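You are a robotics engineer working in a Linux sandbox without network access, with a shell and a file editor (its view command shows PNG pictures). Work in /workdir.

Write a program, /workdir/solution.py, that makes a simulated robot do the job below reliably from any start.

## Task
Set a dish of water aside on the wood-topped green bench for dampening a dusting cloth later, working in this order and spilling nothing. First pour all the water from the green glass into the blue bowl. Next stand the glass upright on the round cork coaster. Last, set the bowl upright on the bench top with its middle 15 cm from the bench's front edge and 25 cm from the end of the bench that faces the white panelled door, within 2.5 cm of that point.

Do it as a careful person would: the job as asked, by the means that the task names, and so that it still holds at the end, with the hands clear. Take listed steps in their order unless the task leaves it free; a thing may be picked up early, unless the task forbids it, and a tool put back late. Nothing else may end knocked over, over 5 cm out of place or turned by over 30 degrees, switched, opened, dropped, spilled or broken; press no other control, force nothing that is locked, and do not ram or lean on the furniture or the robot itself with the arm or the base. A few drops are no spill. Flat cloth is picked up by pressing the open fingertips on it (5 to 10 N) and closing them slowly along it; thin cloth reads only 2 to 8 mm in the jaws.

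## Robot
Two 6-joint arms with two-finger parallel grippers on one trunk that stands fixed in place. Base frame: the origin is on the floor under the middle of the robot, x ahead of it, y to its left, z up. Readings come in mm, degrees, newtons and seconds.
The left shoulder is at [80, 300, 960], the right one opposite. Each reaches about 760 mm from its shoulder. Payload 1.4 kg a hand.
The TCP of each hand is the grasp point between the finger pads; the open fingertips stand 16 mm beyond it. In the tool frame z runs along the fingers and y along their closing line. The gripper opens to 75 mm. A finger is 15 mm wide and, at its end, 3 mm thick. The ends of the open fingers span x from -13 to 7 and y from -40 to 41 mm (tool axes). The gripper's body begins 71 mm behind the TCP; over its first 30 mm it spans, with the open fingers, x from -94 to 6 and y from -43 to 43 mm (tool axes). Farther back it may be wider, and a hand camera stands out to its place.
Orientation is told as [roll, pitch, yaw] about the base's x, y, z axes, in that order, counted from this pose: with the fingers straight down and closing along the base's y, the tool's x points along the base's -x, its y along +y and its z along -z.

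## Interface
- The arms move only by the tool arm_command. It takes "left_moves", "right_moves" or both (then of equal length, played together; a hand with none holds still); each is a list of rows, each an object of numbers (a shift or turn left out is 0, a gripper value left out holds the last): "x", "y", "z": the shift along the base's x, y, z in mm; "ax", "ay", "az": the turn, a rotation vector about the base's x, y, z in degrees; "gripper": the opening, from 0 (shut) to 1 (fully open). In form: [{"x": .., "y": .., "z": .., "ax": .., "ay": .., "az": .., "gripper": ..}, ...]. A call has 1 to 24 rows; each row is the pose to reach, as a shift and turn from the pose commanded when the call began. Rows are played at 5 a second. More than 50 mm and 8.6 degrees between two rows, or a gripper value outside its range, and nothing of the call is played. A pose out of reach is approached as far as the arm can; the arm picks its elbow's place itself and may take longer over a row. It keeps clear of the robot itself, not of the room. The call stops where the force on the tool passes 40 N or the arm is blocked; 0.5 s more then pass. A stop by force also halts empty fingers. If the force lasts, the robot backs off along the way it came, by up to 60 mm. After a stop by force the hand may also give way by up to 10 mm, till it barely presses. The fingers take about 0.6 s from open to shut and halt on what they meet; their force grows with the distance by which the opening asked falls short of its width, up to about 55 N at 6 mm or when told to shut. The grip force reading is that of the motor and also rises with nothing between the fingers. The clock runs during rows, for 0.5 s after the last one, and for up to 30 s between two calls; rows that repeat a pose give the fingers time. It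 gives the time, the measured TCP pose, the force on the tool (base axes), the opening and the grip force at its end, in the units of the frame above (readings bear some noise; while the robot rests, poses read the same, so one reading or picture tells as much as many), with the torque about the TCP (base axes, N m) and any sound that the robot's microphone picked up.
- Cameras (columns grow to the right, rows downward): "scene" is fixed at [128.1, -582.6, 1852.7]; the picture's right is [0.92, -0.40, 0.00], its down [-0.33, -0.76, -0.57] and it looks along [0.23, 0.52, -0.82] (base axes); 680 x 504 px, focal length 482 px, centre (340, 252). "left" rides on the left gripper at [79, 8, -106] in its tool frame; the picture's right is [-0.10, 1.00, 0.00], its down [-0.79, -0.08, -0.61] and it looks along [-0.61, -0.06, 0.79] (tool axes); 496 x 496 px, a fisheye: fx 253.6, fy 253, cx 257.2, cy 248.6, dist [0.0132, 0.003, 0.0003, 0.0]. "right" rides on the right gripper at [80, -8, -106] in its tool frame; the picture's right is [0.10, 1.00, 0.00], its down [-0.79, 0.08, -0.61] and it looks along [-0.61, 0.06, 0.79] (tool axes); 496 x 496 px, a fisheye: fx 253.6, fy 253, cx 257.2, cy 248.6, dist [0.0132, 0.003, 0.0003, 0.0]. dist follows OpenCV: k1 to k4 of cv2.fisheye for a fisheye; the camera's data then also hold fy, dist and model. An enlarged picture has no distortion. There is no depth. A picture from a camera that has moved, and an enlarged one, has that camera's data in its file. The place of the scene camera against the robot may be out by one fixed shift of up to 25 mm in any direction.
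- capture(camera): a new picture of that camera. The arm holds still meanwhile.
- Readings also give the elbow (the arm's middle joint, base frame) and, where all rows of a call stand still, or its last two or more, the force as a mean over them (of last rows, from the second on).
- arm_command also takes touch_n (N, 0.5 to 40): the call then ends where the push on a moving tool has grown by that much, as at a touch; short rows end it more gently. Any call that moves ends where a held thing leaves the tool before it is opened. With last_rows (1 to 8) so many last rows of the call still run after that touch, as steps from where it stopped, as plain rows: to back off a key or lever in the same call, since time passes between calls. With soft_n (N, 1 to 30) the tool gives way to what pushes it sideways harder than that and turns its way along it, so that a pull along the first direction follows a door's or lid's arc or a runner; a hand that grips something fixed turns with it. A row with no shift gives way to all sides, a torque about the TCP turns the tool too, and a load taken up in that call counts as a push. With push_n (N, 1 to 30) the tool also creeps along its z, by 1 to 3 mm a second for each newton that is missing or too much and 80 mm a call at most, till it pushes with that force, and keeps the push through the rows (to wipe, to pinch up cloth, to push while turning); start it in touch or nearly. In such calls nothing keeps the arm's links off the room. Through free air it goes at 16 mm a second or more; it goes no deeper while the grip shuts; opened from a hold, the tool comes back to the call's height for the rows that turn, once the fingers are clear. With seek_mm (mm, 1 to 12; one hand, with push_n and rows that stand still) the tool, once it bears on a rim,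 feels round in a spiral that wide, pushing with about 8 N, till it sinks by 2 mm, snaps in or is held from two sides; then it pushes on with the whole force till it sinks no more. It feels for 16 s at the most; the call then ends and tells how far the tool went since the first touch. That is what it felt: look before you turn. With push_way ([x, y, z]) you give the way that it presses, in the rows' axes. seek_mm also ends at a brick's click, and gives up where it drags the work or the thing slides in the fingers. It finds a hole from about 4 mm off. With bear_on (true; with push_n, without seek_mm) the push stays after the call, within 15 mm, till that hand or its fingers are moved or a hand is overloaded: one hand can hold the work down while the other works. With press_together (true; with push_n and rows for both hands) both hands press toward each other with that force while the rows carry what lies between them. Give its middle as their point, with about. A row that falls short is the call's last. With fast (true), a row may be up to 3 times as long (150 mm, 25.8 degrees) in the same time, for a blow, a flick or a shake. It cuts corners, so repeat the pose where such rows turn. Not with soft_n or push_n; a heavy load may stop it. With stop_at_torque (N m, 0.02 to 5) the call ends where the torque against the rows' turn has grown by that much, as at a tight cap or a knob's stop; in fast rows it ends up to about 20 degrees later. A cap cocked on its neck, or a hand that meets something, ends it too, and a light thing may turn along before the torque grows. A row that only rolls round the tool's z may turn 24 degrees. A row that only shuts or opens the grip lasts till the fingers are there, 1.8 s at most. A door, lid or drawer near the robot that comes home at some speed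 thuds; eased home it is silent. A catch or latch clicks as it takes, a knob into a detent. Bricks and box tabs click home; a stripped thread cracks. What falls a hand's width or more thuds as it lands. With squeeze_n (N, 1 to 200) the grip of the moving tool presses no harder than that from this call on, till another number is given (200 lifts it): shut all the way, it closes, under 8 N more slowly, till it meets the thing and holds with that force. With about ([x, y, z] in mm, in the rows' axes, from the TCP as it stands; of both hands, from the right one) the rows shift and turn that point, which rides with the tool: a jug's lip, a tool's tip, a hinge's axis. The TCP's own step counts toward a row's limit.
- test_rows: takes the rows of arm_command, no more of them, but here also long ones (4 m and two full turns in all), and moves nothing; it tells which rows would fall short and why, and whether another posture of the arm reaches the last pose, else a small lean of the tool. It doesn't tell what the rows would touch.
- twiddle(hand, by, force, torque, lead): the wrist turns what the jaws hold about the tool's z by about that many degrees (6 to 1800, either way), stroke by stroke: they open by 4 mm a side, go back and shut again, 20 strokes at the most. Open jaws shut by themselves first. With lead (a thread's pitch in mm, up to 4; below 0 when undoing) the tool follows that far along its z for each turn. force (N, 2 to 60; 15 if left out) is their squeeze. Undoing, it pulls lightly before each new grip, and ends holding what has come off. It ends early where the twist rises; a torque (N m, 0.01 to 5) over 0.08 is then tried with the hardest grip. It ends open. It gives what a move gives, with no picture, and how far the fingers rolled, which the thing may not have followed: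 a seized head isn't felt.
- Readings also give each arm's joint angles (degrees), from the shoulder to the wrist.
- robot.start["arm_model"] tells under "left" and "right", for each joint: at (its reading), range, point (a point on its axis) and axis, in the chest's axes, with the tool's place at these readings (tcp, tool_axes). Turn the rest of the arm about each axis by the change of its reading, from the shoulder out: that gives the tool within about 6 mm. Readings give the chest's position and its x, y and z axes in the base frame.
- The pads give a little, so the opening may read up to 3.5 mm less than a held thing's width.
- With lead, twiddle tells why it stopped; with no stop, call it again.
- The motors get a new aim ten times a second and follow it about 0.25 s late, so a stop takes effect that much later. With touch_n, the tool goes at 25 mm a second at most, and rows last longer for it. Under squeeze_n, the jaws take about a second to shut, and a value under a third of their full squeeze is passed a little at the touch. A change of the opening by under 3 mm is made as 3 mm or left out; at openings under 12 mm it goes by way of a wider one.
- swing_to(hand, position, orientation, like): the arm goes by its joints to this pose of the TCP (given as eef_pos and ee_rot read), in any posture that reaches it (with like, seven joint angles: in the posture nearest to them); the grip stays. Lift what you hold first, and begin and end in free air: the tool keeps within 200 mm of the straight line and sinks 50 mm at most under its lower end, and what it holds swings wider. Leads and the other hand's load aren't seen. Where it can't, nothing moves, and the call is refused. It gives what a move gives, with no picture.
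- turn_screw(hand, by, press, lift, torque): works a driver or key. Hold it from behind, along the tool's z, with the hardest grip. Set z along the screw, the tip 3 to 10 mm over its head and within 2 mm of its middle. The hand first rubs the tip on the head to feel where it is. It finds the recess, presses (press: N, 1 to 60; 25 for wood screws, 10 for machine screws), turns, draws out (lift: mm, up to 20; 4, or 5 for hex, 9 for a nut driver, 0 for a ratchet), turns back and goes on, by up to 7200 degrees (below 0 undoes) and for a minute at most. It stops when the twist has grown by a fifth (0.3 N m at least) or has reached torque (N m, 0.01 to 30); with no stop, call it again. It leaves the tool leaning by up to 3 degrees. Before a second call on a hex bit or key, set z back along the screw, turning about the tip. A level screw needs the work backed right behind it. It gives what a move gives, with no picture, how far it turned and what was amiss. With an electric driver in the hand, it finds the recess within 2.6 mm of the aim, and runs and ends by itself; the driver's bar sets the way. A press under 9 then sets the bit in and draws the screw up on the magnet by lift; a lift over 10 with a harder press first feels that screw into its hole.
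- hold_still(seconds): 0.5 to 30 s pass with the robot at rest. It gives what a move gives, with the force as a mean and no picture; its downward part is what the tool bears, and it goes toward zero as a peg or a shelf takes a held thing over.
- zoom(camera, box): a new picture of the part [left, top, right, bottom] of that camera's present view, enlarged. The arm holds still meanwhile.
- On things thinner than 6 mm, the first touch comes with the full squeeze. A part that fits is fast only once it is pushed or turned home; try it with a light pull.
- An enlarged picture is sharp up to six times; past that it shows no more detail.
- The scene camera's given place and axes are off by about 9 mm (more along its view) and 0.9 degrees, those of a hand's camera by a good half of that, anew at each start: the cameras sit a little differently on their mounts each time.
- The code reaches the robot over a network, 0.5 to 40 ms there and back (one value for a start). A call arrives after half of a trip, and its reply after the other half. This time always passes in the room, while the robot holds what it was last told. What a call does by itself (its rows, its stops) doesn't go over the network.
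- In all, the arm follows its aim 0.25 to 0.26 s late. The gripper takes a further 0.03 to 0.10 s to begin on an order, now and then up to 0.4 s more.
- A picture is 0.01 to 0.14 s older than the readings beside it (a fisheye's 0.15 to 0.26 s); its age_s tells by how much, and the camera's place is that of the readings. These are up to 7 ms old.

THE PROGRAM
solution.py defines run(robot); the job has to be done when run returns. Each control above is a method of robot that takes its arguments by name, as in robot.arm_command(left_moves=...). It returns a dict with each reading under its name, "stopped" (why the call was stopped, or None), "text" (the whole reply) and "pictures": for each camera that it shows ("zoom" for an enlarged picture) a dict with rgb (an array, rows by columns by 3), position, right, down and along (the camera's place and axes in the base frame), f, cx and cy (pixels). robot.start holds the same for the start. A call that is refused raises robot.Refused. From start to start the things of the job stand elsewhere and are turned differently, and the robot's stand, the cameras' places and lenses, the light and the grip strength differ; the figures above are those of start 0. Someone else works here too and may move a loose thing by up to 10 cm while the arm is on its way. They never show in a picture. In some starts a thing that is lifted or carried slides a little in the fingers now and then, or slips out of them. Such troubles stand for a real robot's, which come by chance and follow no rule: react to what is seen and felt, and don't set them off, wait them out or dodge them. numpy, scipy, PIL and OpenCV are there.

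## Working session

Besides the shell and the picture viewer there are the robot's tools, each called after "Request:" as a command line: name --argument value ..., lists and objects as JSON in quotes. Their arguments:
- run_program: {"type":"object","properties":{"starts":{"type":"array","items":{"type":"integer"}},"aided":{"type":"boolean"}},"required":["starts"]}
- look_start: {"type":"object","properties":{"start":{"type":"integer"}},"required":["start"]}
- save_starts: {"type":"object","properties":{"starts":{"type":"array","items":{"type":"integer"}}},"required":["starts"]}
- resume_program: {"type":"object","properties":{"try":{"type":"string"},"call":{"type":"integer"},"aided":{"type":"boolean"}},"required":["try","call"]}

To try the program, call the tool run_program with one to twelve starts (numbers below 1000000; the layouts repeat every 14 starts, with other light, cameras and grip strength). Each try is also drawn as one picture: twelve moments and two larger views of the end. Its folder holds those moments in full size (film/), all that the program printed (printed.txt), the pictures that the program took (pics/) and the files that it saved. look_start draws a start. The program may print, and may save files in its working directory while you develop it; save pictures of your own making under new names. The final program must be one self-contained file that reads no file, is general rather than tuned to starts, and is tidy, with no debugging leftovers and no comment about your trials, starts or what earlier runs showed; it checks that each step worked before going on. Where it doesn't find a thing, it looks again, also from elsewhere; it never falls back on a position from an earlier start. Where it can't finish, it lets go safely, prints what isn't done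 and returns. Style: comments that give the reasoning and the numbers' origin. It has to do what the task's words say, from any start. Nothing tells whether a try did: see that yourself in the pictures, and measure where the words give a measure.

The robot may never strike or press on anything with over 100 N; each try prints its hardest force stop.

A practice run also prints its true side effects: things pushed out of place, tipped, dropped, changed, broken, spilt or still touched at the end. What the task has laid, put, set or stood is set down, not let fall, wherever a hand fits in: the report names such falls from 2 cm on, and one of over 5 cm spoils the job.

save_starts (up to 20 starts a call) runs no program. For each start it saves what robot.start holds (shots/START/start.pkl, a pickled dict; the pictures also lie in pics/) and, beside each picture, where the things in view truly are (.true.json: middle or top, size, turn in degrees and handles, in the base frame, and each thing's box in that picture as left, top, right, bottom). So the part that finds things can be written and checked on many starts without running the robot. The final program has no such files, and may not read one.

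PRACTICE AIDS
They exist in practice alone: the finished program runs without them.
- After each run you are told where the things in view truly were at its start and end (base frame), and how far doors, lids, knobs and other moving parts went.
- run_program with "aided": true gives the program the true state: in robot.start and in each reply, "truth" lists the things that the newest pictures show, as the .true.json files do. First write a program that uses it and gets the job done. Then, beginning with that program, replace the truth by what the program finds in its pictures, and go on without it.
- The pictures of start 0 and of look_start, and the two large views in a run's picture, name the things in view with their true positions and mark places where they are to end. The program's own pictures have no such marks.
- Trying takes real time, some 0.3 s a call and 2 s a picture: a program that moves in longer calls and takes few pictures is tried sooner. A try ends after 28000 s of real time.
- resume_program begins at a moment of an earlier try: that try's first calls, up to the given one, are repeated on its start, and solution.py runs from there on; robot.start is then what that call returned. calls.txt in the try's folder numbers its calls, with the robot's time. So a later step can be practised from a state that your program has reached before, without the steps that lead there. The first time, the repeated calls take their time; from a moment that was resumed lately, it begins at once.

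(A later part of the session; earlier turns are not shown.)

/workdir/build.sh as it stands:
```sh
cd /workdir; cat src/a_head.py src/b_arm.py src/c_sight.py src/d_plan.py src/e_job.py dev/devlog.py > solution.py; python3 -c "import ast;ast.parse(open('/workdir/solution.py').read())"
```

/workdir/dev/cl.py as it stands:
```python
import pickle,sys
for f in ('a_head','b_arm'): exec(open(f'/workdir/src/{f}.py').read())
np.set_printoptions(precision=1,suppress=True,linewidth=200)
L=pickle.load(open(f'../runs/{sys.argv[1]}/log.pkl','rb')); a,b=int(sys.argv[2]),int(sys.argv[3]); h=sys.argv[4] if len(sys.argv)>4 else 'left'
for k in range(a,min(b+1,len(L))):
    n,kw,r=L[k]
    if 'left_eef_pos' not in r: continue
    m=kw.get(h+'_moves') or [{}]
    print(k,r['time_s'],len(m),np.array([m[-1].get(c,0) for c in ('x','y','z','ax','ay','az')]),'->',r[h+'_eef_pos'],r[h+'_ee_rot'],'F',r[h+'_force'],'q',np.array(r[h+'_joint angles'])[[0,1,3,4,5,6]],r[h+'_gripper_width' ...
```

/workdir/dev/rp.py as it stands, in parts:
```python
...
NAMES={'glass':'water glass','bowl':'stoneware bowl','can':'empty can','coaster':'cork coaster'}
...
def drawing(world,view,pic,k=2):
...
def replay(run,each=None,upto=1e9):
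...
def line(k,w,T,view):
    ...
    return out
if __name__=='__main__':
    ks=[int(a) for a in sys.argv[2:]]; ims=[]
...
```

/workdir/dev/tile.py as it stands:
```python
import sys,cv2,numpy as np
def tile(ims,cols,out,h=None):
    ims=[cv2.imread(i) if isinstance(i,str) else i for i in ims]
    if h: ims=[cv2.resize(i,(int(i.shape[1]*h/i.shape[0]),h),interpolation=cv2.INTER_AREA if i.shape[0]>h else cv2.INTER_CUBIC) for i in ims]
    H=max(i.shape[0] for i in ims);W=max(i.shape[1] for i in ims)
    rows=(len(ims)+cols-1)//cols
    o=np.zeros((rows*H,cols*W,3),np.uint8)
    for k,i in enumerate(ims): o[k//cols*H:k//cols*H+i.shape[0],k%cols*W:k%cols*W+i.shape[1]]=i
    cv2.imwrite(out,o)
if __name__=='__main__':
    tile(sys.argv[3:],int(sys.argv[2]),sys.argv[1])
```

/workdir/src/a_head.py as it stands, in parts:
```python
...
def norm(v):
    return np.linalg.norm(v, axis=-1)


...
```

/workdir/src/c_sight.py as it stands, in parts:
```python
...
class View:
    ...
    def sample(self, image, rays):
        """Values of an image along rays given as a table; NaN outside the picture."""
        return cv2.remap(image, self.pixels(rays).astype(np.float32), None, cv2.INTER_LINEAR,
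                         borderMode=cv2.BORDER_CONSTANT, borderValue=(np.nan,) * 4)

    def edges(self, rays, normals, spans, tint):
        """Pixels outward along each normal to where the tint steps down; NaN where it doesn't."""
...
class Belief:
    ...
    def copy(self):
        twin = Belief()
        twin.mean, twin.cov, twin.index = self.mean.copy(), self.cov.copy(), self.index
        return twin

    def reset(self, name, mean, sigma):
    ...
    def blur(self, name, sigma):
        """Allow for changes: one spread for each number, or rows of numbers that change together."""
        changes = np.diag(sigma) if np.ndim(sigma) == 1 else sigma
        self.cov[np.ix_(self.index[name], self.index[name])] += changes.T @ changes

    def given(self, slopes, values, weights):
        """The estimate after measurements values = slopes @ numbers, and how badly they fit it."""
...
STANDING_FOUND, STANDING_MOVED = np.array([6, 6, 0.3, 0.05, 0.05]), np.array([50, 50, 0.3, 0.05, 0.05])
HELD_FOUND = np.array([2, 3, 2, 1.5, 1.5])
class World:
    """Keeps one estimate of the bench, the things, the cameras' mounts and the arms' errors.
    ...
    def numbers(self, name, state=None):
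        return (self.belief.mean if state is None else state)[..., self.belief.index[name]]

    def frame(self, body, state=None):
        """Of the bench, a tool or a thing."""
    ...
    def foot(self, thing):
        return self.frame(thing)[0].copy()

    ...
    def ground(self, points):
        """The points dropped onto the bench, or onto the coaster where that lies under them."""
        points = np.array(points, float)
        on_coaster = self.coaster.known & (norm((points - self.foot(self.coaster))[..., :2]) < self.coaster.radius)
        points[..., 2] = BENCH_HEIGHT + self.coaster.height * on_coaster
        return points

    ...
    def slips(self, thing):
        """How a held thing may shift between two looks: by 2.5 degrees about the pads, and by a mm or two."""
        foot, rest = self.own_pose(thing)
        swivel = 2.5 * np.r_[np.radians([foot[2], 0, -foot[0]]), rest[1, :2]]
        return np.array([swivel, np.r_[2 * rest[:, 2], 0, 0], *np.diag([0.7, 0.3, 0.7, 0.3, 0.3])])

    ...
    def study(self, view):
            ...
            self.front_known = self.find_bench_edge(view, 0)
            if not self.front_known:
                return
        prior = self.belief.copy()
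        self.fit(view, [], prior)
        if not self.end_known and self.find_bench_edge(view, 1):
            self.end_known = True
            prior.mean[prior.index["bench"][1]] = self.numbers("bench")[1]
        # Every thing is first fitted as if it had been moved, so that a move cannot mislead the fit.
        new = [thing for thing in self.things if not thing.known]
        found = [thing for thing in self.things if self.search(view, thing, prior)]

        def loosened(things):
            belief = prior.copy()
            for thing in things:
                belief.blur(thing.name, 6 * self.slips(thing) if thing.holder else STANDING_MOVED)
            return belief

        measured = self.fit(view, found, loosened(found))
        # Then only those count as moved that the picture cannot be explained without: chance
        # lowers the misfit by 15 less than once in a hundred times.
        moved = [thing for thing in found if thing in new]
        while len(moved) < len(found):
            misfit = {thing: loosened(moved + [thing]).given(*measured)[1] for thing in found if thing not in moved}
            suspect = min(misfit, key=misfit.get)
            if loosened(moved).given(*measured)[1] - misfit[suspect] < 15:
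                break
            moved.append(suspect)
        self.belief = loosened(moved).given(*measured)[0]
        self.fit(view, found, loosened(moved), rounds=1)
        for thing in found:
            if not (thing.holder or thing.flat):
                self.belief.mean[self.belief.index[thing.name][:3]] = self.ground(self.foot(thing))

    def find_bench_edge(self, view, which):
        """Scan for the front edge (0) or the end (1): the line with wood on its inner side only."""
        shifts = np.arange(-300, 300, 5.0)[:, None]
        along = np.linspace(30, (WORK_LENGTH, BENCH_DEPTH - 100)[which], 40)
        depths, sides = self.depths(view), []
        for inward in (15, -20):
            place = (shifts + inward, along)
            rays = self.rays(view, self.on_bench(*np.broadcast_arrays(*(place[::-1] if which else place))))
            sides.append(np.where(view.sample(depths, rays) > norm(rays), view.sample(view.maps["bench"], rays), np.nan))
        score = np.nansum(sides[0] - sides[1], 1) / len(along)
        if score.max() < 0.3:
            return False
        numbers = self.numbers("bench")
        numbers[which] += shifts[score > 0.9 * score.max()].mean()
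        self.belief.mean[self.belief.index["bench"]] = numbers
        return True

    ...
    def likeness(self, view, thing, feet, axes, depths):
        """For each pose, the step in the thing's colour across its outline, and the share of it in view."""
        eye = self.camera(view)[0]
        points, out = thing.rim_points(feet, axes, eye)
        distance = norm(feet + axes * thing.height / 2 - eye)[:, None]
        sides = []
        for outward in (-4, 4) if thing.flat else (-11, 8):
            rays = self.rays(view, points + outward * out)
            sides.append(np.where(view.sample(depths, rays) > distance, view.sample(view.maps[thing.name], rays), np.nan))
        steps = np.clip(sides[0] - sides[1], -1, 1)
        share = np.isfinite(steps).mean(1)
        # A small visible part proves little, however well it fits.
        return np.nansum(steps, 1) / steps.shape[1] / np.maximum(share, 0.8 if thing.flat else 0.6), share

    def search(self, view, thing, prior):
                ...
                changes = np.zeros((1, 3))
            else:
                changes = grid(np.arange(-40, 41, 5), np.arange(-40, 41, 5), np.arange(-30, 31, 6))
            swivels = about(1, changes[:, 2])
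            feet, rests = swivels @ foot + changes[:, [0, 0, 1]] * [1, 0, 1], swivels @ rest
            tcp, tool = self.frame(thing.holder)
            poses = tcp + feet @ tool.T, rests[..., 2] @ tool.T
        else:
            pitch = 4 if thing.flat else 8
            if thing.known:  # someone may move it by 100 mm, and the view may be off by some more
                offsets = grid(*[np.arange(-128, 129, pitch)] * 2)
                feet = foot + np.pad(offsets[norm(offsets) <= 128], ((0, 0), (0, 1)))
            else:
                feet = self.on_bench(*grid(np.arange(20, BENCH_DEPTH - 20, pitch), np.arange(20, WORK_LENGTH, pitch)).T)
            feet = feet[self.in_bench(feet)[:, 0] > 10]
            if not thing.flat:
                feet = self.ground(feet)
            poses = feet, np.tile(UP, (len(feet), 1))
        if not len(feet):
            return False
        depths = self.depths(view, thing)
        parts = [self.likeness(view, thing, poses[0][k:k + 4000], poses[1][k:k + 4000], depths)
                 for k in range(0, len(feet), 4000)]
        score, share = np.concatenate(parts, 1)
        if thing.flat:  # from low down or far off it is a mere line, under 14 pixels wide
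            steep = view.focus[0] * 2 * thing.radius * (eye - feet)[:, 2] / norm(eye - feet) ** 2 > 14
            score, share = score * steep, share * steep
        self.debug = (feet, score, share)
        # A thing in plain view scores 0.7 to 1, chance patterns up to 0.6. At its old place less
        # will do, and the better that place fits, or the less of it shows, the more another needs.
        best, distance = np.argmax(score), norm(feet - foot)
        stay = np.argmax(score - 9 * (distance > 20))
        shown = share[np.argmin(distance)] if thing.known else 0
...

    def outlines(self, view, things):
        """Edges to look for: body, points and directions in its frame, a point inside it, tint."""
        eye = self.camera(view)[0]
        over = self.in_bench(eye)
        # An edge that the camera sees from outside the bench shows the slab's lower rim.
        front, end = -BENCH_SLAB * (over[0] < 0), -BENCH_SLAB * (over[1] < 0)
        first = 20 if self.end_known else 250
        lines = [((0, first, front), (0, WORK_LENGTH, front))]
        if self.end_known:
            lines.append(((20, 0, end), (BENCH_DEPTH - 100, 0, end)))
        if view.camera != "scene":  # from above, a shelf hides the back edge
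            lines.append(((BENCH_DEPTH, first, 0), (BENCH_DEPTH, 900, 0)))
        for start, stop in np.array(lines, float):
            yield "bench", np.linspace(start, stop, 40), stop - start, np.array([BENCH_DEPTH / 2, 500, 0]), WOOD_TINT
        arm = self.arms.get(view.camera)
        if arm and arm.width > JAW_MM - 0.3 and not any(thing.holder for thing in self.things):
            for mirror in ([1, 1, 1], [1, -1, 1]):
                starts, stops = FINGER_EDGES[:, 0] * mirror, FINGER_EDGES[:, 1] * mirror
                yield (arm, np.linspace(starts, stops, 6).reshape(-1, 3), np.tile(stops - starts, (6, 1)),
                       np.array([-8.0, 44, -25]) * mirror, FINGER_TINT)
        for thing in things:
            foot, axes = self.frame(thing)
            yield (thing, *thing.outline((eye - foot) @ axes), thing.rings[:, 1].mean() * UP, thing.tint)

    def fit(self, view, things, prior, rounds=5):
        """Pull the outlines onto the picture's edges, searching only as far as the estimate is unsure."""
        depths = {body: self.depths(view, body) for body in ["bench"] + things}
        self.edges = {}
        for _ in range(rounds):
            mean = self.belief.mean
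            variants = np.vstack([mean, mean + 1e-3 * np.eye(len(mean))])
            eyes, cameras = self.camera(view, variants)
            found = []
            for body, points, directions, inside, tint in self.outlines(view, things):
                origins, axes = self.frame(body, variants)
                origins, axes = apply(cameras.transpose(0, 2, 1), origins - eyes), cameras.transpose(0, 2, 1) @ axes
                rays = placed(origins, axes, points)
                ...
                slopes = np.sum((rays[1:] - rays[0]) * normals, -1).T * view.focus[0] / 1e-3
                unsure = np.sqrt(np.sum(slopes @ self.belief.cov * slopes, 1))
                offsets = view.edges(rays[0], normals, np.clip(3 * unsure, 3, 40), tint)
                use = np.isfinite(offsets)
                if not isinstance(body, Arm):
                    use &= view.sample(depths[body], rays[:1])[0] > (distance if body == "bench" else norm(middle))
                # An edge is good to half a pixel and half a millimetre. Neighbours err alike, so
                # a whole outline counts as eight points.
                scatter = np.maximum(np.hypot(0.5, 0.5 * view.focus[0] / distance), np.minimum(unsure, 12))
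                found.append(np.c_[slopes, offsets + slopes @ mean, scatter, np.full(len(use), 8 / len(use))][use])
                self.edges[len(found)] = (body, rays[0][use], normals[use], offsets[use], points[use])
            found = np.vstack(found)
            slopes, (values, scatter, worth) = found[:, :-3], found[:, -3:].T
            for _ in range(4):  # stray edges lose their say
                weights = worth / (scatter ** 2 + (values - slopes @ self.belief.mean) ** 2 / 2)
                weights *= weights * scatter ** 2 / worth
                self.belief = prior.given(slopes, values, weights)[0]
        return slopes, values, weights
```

View /workdir/tmp/a.png

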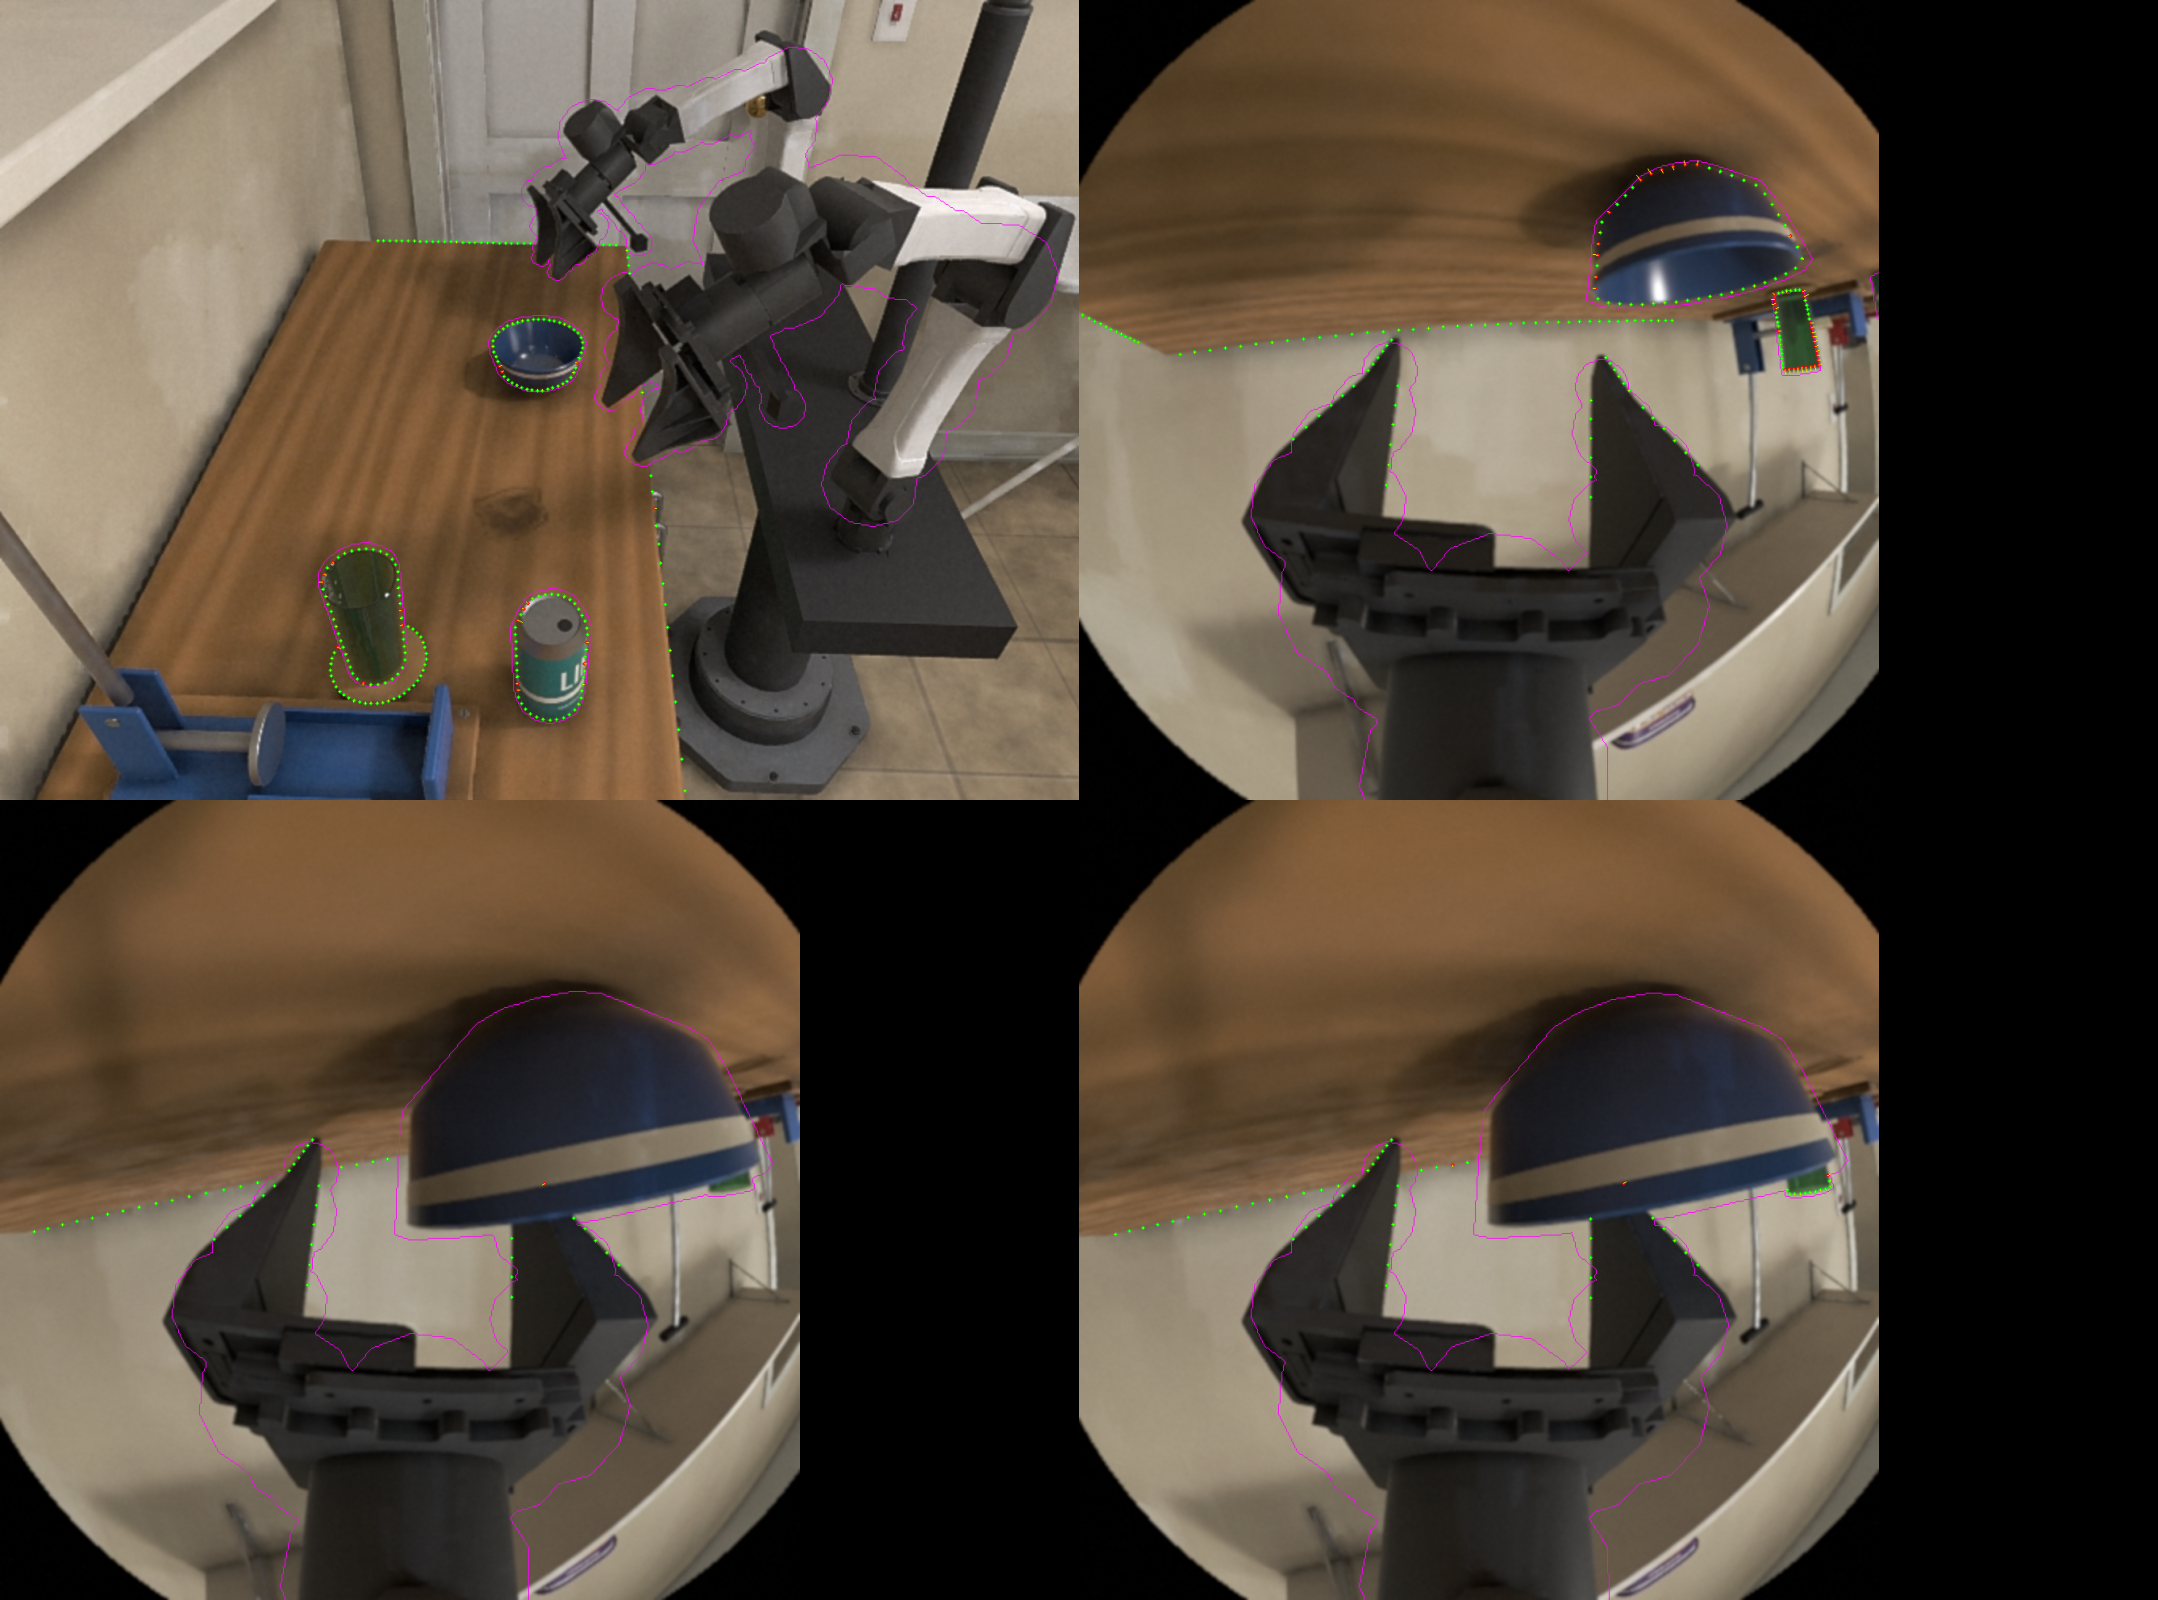

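```bash
cd /workdir; python3 - <<'E'
p='src/c_sight.py'; s=open(p).read()
old=s[s.index("        sides = []\n        for outward in (-4, 4) if thing.flat"):s.index("        share = np.isfinite(steps).mean(1)")]
new='''
        def colour(outward):
            rays = self.rays(view, points + outward * out)
            return np.where(view.sample(depths, rays) > distance, view.sample(view.maps[thing.name], rays), np.nan)

        # Inside it is tried at two depths, since one may fall on a stripe or a highlight.
        steps = np.clip(colour(-4) - colour(4) if thing.flat else np.fmax(colour(-6), colour(-17)) - colour(8), -1, 1)
'''
s=s.replace(old,new)
s=s.replace('''        else:
            pitch = 4 if thing.flat else 8
''','''        else:
            if thing.known and norm(eye - foot) > 300 + 1.5 * (eye - foot)[2]:
                return False  # from low down and far off, a pixel's error would pass for a move
            pitch = 4 if thing.flat else 8
''')
open(p,'w').write(s)
E
cat > dev/chk.py <<'E'
"""replay logs; report looks with errors or misses, and search score statistics"""
from rp import *
orig=World.search; rec=[]
def search(self,view,thing,prior):
    self.debug=None; r=orig(self,view,thing,prior)
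    if self.debug is not None: rec.append((thing,self.debug))
    return r
World.search=search
for run in sys.argv[1:]:
    worst=[0]; low={}
    def each(k,w,T,view,pic):
        E={}
        for t in w.things:
            U=T.get(NAMES[t.name])
            if t.known and U:
                f,ax=w.frame(t); E[t]=f+ax[:,2]*{'glass':65,'bowl':31,'can':61,'coaster':3}[t.name]-U['centre']
        m=np.median(list(E.values()),0) if E else 0
        bad=[t for t in E if norm(E[t]-m)>6 and t.seen]+[t for t in w.things if t.missed and not t.seen]
        if bad: print(run,line(k,w,T,view))
        for t,(feet,score,share) in rec:
            if t.holder or t not in E: continue
            d=norm((feet-w.foot(t)+E[t]-m)[:,:2]); near=d<20
            if share[np.argmin(d)]>.7: low.setdefault(t.name,[]).append((score[near].max(),k))
            low.setdefault(t.name+' false',[]).append((-(score[d>45].max(initial=0)-.5-.45*max(score[near].max(initial=0),(1-share[np.argmin(d)])/2)),k))
        rec.clear()
    replay(run,each)
    print(run,{n:['%.2f@%d'%v for v in sorted(v)[:2]] for n,v in low.items()})
E
cd dev; (OMP_NUM_THREADS=1 python3 chk.py 009_start8 009_start1 008_start0 > ../tmp/a.txt &  OMP_NUM_THREADS=1 python3 chk.py 009_start3 009_start4 > ../tmp/b.txt; wait); cat ../tmp/a.txt ../tmp/b.txt
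```

```text
009_start8 95 lef gla+[1. -2.3 -0.5] bow+[-0.5 -1.6 -0. ] can+[29.3 15.5 -0. ] coa+[0.9 -2.3 -0.3]
009_start8 {'glass': ['0.87@37', '0.93@91'], 'glass false': ['0.05@21', '0.07@24'], 'bowl': ['0.46@159', '0.47@120'], 'bowl false': ['0.02@53', '0.04@64'], 'can': ['0.46@24', '0.47@30'], 'can false': ['0.26@33', '0.26@91'], 'coaster': ['0.62@91', '0.91@106'], 'coaster false': ['0.04@33', '0.06@37']}
009_start1 {'glass': ['0.83@64', '0.84@33'], 'glass false': ['0.05@20', '0.06@8'], 'bowl': ['0.97@8', '0.99@14'], 'bowl false': ['-0.03@47', '-0.00@51'], 'can': ['0.78@1', '0.86@80'], 'can false': ['0.27@1', '0.37@80'], 'coaster': ['0.94@16', '0.97@13'], 'coaster false': ['0.27@81', '0.35@47']}
008_start0 {'glass': ['0.92@24', '0.94@28'], 'glass false': ['0.05@82', '0.14@21'], 'bowl': ['0.67@105', '0.85@102'], 'bowl false': ['0.01@56', '0.02@24'], 'can': ['0.85@1', '0.90@51'], 'can false': ['0.17@1', '0.33@42'], 'coaster': ['0.67@84', '0.69@90'], 'coaster false': ['0.17@1', '0.20@28']}
009_start3 91 lef gla+[-8.3 -9.9 -6. ] bow-[-9.6 -6.7 -0. ] can-[-9. -6.7 0. ] coa+[-37.  65.4  0.1]
009_start3 {'glass': ['0.79@40', '0.95@24'], 'glass false': ['0.06@18', '0.10@94'], 'bowl': ['0.81@125', '0.88@122'], 'bowl false': ['0.12@71', '0.12@68'], 'can': ['0.53@43', '0.55@40'], 'can false': ['0.17@32', '0.20@40'], 'coaster': ['0.29@91', '0.51@83'], 'coaster false': ['-0.11@91', '0.05@50']}
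009_start4 141 rig gla+[-0.8 -1.7 -0.5] bow+[8.3 -1.9 1.8] H(h 45.5 dip 52.5 z 30.1 tilt 16.5 w 9.1) can+[-0.1 -2.1 -0. ] coa+[-0.9 -2.3 -0.1]
009_start4 {'glass': ['0.85@41', '0.96@17'], 'glass false': ['0.12@24', '0.13@27'], 'bowl': ['0.65@134', '0.88@127'], 'bowl false': ['0.07@30', '0.09@74'], 'can': ['0.84@92', '0.90@5'], 'can false': ['0.23@21', '0.24@18'], 'coaster': ['0.68@105', '0.80@5'], 'coaster false': ['0.11@105', '0.16@38']}
```

```bash
cd /workdir/dev; cat > v.py <<'E'
"""v.py RUN:call,call RUN:call -> tmp/a.png with fit and colour map; optional name of map by env MAP"""
from rp import *
from multiprocessing import Pool
def one(arg):
    run,ks=arg.split(':'); ks=[int(k) for k in ks.split(',')]; ims=[]
    def each(k,w,T,view,pic):
        if k in ks:
            ims.append(drawing(w,view,pic)); print(run,line(k,w,T,view))
            if os.environ.get('MAP'): ims.append(cv2.cvtColor(cv2.resize((np.nan_to_num(view.maps[os.environ['MAP']])*255).clip(0,255).astype(np.uint8),None,fx=2,fy=2),cv2.COLOR_GRAY2BGR))
    replay(run,each,max(ks)); return ims
if __name__=='__main__':
    tile(sum(Pool(2).map(one,sys.argv[1:]),[]),2,'/workdir/tmp/a.png',h=700)
E
OMP_NUM_THREADS=1 python3 v.py 009_start8:94,95 009_start3:91 009_start4:141; grep -n "^14[01] \|^13[89] " ../runs/009_start4/printed.txt | cut -c1-200; python3 cl.py 009_start4 135 146 right | cut -c1-330
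```

```text
009_start8 94 sce gla+[0.9 -2.4 -0.5] bow+[-0.6 -1.4 -0. ] can+[1.8 -0.2 -0. ] coa+[0.9 -2.3 -0.3]
009_start8 95 lef gla+[1. -2.3 -0.5] bow+[-0.5 -1.6 -0. ] can+[29.3 15.5 -0. ] coa+[0.9 -2.3 -0.3]
009_start3 91 lef gla+[-8.3 -9.9 -6. ] bow-[-9.6 -6.7 -0. ] can-[-9. -6.7 0. ] coa+[-37.  65.4  0.1]
009_start4 141 rig gla+[-0.8 -1.7 -0.5] bow+[8.3 -1.9 1.8] H(h 45.5 dip 52.5 z 30.1 tilt 16.5 w 9.1) can+[-0.1 -2.1 -0. ] coa+[-0.9 -2.3 -0.1]
83:138 look ('right', 'scene')  gla+[0.2 -2.1 -0.5] bow+[3.3 1.5 -0.2] H(h 47.0 dip 37.0 z 20.8 tilt 0.7) can+[0.9 -2.2 -0. ] coa+[-0. -2.6 0. ]
84:138 stand bowl spin -20.0 [-0. -0. -1.] [ 0. -0.  0.] 1
85:139 go right miss 5.9 -> 5.9 w 3.70 width 9.1
86:141 look ('scene', 'right')  gla+[0.2 -2.1 -0.5] bow+[1.8 0.2 -1. ] H(h 47.6 dip 37.2 z 26.1 tilt 0.9) can+[0.9 -2.2 -0. ] coa+[-0. -2.6 0. ]
135 187.3 2 [0 0 0 0 0 0] -> [575.4, -209.9, 956.0] [28.5, -50.9, -24.7] F [-0.8, -0.7, 0.7] q [  7.6  19.7 103.8   0.2  87.8  19.7] 9.1  [([574.0, -155.0, 933.0], 3)]
136 189.8 10 [ 9.6  4.8 51.   1.9 -5.3  0.5] -> [576.4, -209.3, 975.9] [28.5, -50.7, -24.9] F [0.4, 0.3, -3.7] q [  7.7  18.7 100.3   4.9  88.   20. ] 9.1  [([575.0, -155.0, 952.0], 3)]
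139 193.3 9 [ 11.4 -52.   -1.4  -0.3   0.8  -6.1] -> [586.9, -258.4, 982.0] [27.9, -51.0, -30.2] F [1.0, 0.6, -2.3] q [ 2.5 19.2 98.2  6.4 88.7 19.9] 9.1  [([591.0, -203.0, 958.0], 3)]
142 196.9 10 [ 11.4 -62.9   1.1   0.1  -0.1  -7. ] -> [596.2, -320.7, 981.8] [28.2, -51.1, -37.6] F [-3.6, -0.6, -2.9] q [-4.1 20.8 96.2  6.6 89.1 20.3] 9.1  [([607.0, -266.0, 958.0], 3)]
145 200.3 9 [ 11.4 -61.9   1.6   0.1  -0.1  -7. ] -> [609.1, -381.2, 984.9] [28.3, -51.2, -44.4] F [-1.4, 1.2, -3.1] q [-10.1  24.5  90.3   8.7  89.8  20.7] 9.1  [([627.0, -326.0, 961.0], 3)]
```

View /workdir/tmp/a.png

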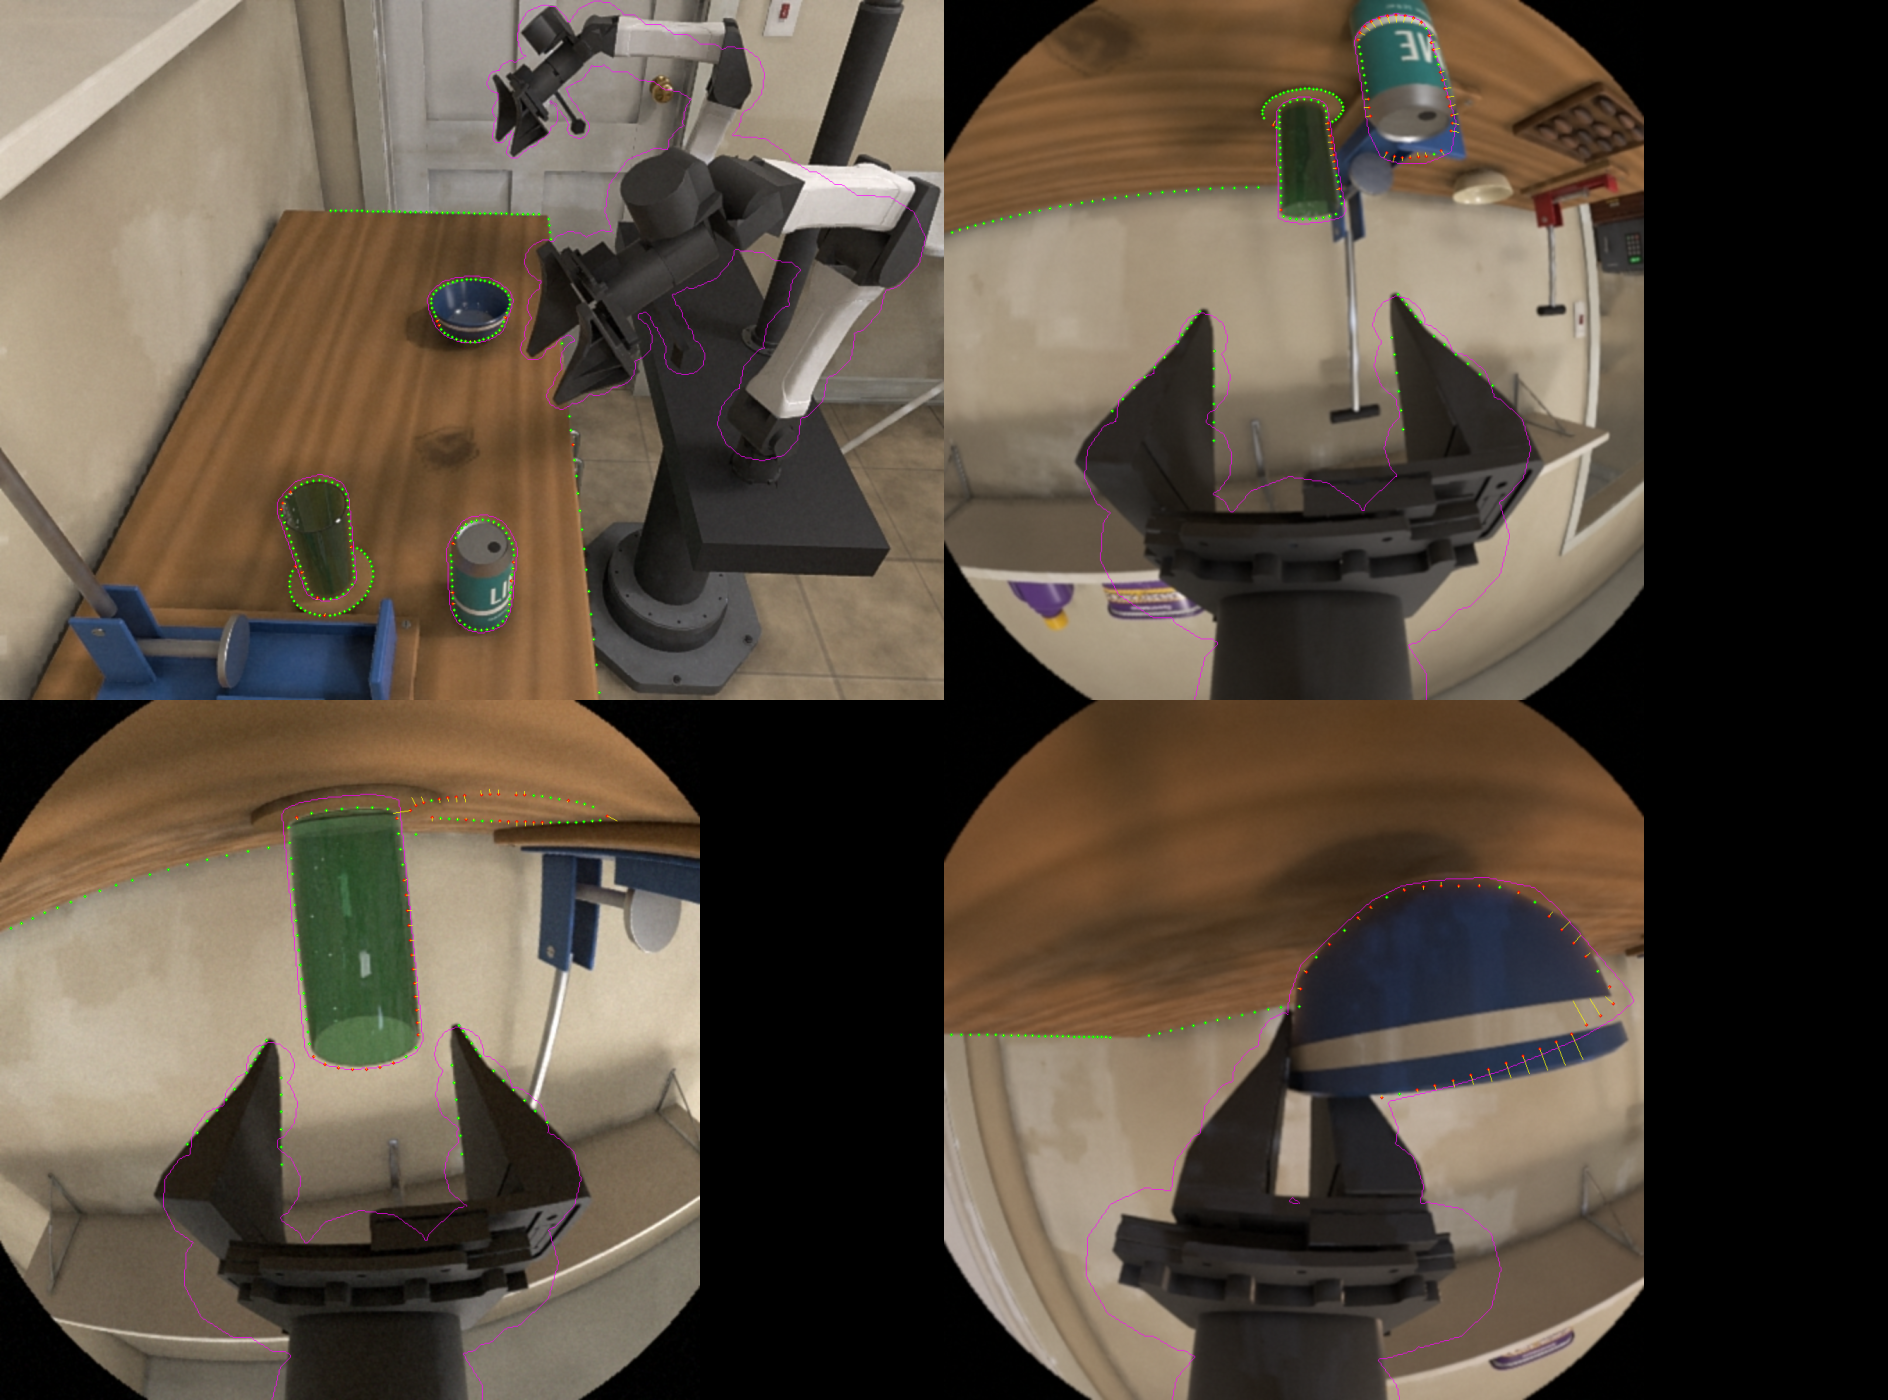

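```bash
cd /workdir; python3 - <<'E'
p='src/c_sight.py'; s=open(p).read()
old=s[s.index("        # Every thing is first fitted as if"):s.index("    def find_bench_edge")]
new='''        new = [thing for thing in self.things if not thing.known]
        found = [thing for thing in self.things if self.search(view, thing, prior)]

        def loosened(things):
            belief = prior.copy()
            for thing in things:
                belief.blur(thing.name, 6 * self.slips(thing) if thing.holder else STANDING_MOVED)
            return belief

        while True:
            # Every thing is first fitted as if it had been moved, so that a move cannot mislead the
            # fit. Then only those count as moved that the picture cannot be explained without:
            # chance lowers the misfit by 15 less than once in a hundred times.
            measured, support = self.fit(view, found, loosened(found))
            moved = [thing for thing in found if thing in new]
            while len(moved) < len(found):
                misfit = {thing: loosened(moved + [thing]).given(*measured)[1] for thing in found if thing not in moved}
                suspect = min(misfit, key=misfit.get)
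                if loosened(moved).given(*measured)[1] - misfit[suspect] < 15:
                    break
                moved.append(suspect)
            self.stats = support, list(moved)
            # A new place is believed only where most of the outline lies on the picture's edges.
            doubtful = [thing for thing in moved if support[thing] < 0.5]
            if not doubtful:
                break
            for thing in doubtful:
                found.remove(thing)
                thing.known = thing not in new
        self.belief = loosened(moved).given(*measured)[0]
        self.fit(view, found, loosened(moved), rounds=1)
        for thing in found:
            thing.seen = True
            if not (thing.holder or thing.flat):
                self.belief.mean[self.belief.index[thing.name][:3]] = self.ground(self.foot(thing))

'''
s=s.replace(old,new)
old=s[s.index("        if thing.flat:  # from low down or far off"):s.index("    def outlines(self")]
new='''        if thing.flat:  # from low down or far off it is a mere line that the wood's grain can mimic
            steep = (eye - feet)[:, 2] / norm(eye - feet)
            clear = (steep > 0.3) & (steep * view.focus[0] * 2 * thing.radius / norm(eye - feet) > 14)
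            score, share = score * clear, share * clear
        self.debug = (feet, score, share)
        # A thing in plain view scores 0.7 to 1, chance patterns up to 0.6. At its old place less
        # will do, and the better that place fits, or the less of it shows, the more another needs.
        distance = norm(feet - foot) + (np.abs(changes[:, 2]) if thing.holder else 0)
        best, stay, same = np.argmax(score), np.argmax(score - 9 * (distance > 20)), np.argmin(distance)
        shown = share[same] if thing.known else 0
        if score[best] < 0.5 + 0.45 * max(score[stay] * thing.known, (1 - shown) / 2):
            best = stay
            thing.missed |= shown > 0.7 and score[stay] < 0.25
            if not thing.known or score[stay] < 0.4:
                return False
        elif shown > 0.7 and score[stay] < 0.25:
            thing.missed = True
        if thing.known and score[same] > 0.88 * score[best]:
            self.belief.blur(thing.name, self.slips(thing) if thing.holder else STANDING_FOUND / 2)
        elif thing.holder:
            tilt = rests[best, :, 2] @ thing.rest
            angles = -math.degrees(math.atan2(tilt[1], tilt[2])), math.degrees(math.asin(tilt[0]))
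            self.belief.reset(thing.name, np.r_[feet[best], angles], 2 * HELD_FOUND)
        else:
            near = (score > 0.9 * score[best]) & (norm(feet - feet[best]) < 30)
            self.belief.reset(thing.name, np.r_[feet[near, :2].mean(0), feet[best, 2], 0, 0], STANDING_FOUND)
            if thing.known:
                prior.mean[prior.index[thing.name][2]] = feet[best, 2]
            else:
                prior.reset(thing.name, self.numbers(thing.name), STANDING_FOUND)
        thing.known = True
        return True

'''
s=s.replace(old,new)
s=s.replace('''        """Pull the outlines onto the picture's edges, searching only as far as the estimate is unsure."""''',
'''        """Pull the outlines onto the picture's edges, searching only as far as the estimate is unsure.

        Gives the measurements, and for each outline the share of it that has an edge close by.
        """''')
s=s.replace("        self.edges = {}\n","        self.edges, support = {}, {}\n")
s=s.replace('''                scatter = np.maximum(np.hypot(0.5, 0.5 * view.focus[0] / distance), np.minimum(unsure, 12))
''','''                scatter = np.hypot(0.5, 0.5 * view.focus[0] / distance)
                support[body] = np.mean(use & (np.abs(offsets) < 2 * scatter))
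                scatter = np.maximum(scatter, np.minimum(unsure, 12))
''')
s=s.replace("        return slopes, values, weights","        return (slopes, values, weights), support")
open(p,'w').write(s)
p='dev/chk.py'; s=open(p).read()
s=s.replace("        rec.clear()","""        for t,v in w.stats[0].items():
            if isinstance(t,Thing): sup.setdefault(t.name+('H' if t.holder else ''),[]).append(v)
        if w.stats[1] and k>2: print(run,k,view.camera,'moved',[(t.name,round(w.stats[0][t],2)) for t in w.stats[1]])
        rec.clear()""").replace("low={}","low={}; sup={}")
s+="    print(run,'support',{n:np.percentile(v,[0,10,50]).round(2).tolist() for n,v in sup.items()})\n"
open(p,'w').write(s)
E
cd dev; (OMP_NUM_THREADS=1 python3 chk.py 009_start8 009_start1 008_start0 > ../tmp/a.txt &  OMP_NUM_THREADS=1 python3 chk.py 009_start3 009_start4 > ../tmp/b.txt; wait); cat ../tmp/a.txt ../tmp/b.txt
```

```text
009_start8 {'glass': ['0.86@37', '0.93@91'], 'glass false': ['0.05@21', '0.07@24'], 'bowl': ['0.45@159', '0.47@120'], 'bowl false': ['0.01@53', '0.04@64'], 'can': ['0.46@24', '0.47@30'], 'can false': ['0.26@33', '0.26@91'], 'coaster': ['0.91@221', '0.91@106'], 'coaster false': ['0.19@91', '0.26@185']}
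009_start8 support {'glass': [0.31, 0.75, 0.92], 'bowl': [0.19, 0.38, 0.83], 'can': [0.21, 0.8, 0.94], 'coaster': [0.21, 0.69, 0.73], 'glassH': [0.4, 0.49, 0.58], 'bowlH': [0.31, 0.33, 0.69]}
009_start1 4 scene moved [('can', np.float64(0.73))]
009_start1 {'glass': ['0.83@64', '0.83@33'], 'glass false': ['0.05@20', '0.06@8'], 'bowl': ['0.96@8', '0.99@14'], 'bowl false': ['-0.03@47', '-0.00@51'], 'coaster': ['0.94@16', '0.97@13'], 'coaster false': ['0.35@47', '0.35@51'], 'can': ['0.86@80', '0.91@4'], 'can false': ['0.30@4', '0.37@80']}
009_start1 support {'glass': [0.38, 0.48, 0.94], 'bowl': [0.15, 0.29, 0.94], 'coaster': [0.4, 0.6, 0.97], 'can': [0.54, 0.58, 0.71]}
008_start0 {'glass': ['0.92@24', '0.93@28'], 'glass false': ['0.05@82', '0.14@21'], 'bowl': ['0.67@105', '0.85@102'], 'bowl false': ['0.01@56', '0.02@24'], 'can': ['0.85@1', '0.90@51'], 'can false': ['0.17@1', '0.33@42'], 'coaster': ['0.67@84', '0.69@90'], 'coaster false': ['0.17@1', '0.23@67']}
008_start0 support {'glass': [0.67, 0.75, 0.83], 'bowl': [0.12, 0.44, 0.94], 'can': [0.12, 0.17, 0.88], 'coaster': [0.25, 0.48, 0.56], 'glassH': [0.31, 0.43, 0.48], 'bowlH': [0.44, 0.46, 0.58]}
009_start3 4 scene moved [('can', np.float64(0.58))]
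009_start3 {'glass': ['0.79@40', '0.95@24'], 'glass false': ['0.06@18', '0.10@94'], 'bowl': ['0.81@125', '0.88@122'], 'bowl false': ['0.12@71', '0.12@68'], 'coaster': ['0.52@83', '0.71@80'], 'coaster false': ['0.34@83', '0.36@91'], 'can': ['0.53@43', '0.55@40'], 'can false': ['0.17@32', '0.20@40']}
009_start3 support {'glass': [0.73, 0.77, 0.96], 'bowl': [0.21, 0.38, 0.88], 'coaster': [0.31, 0.67, 0.75], 'can': [0.15, 0.5, 0.67], 'glassH': [0.44, 0.48, 0.65], 'bowlH': [0.42, 0.6, 0.68]}
009_start4 {'glass': ['0.84@41', '0.96@17'], 'glass false': ['0.12@24', '0.13@27'], 'bowl': ['0.66@134', '0.88@127'], 'bowl false': ['0.07@30', '0.09@74'], 'can': ['0.84@92', '0.90@5'], 'can false': ['0.24@18', '0.24@21'], 'coaster': ['0.80@5', '0.89@92'], 'coaster false': ['0.30@1', '0.32@110']}
009_start4 support {'glass': [0.58, 0.88, 0.96], 'bowl': [0.19, 0.33, 0.79], 'can': [0.35, 0.84, 0.98], 'coaster': [0.62, 0.72, 0.94], 'glassH': [0.29, 0.41, 0.76], 'bowlH': [0.31, 0.31, 0.61]}
```

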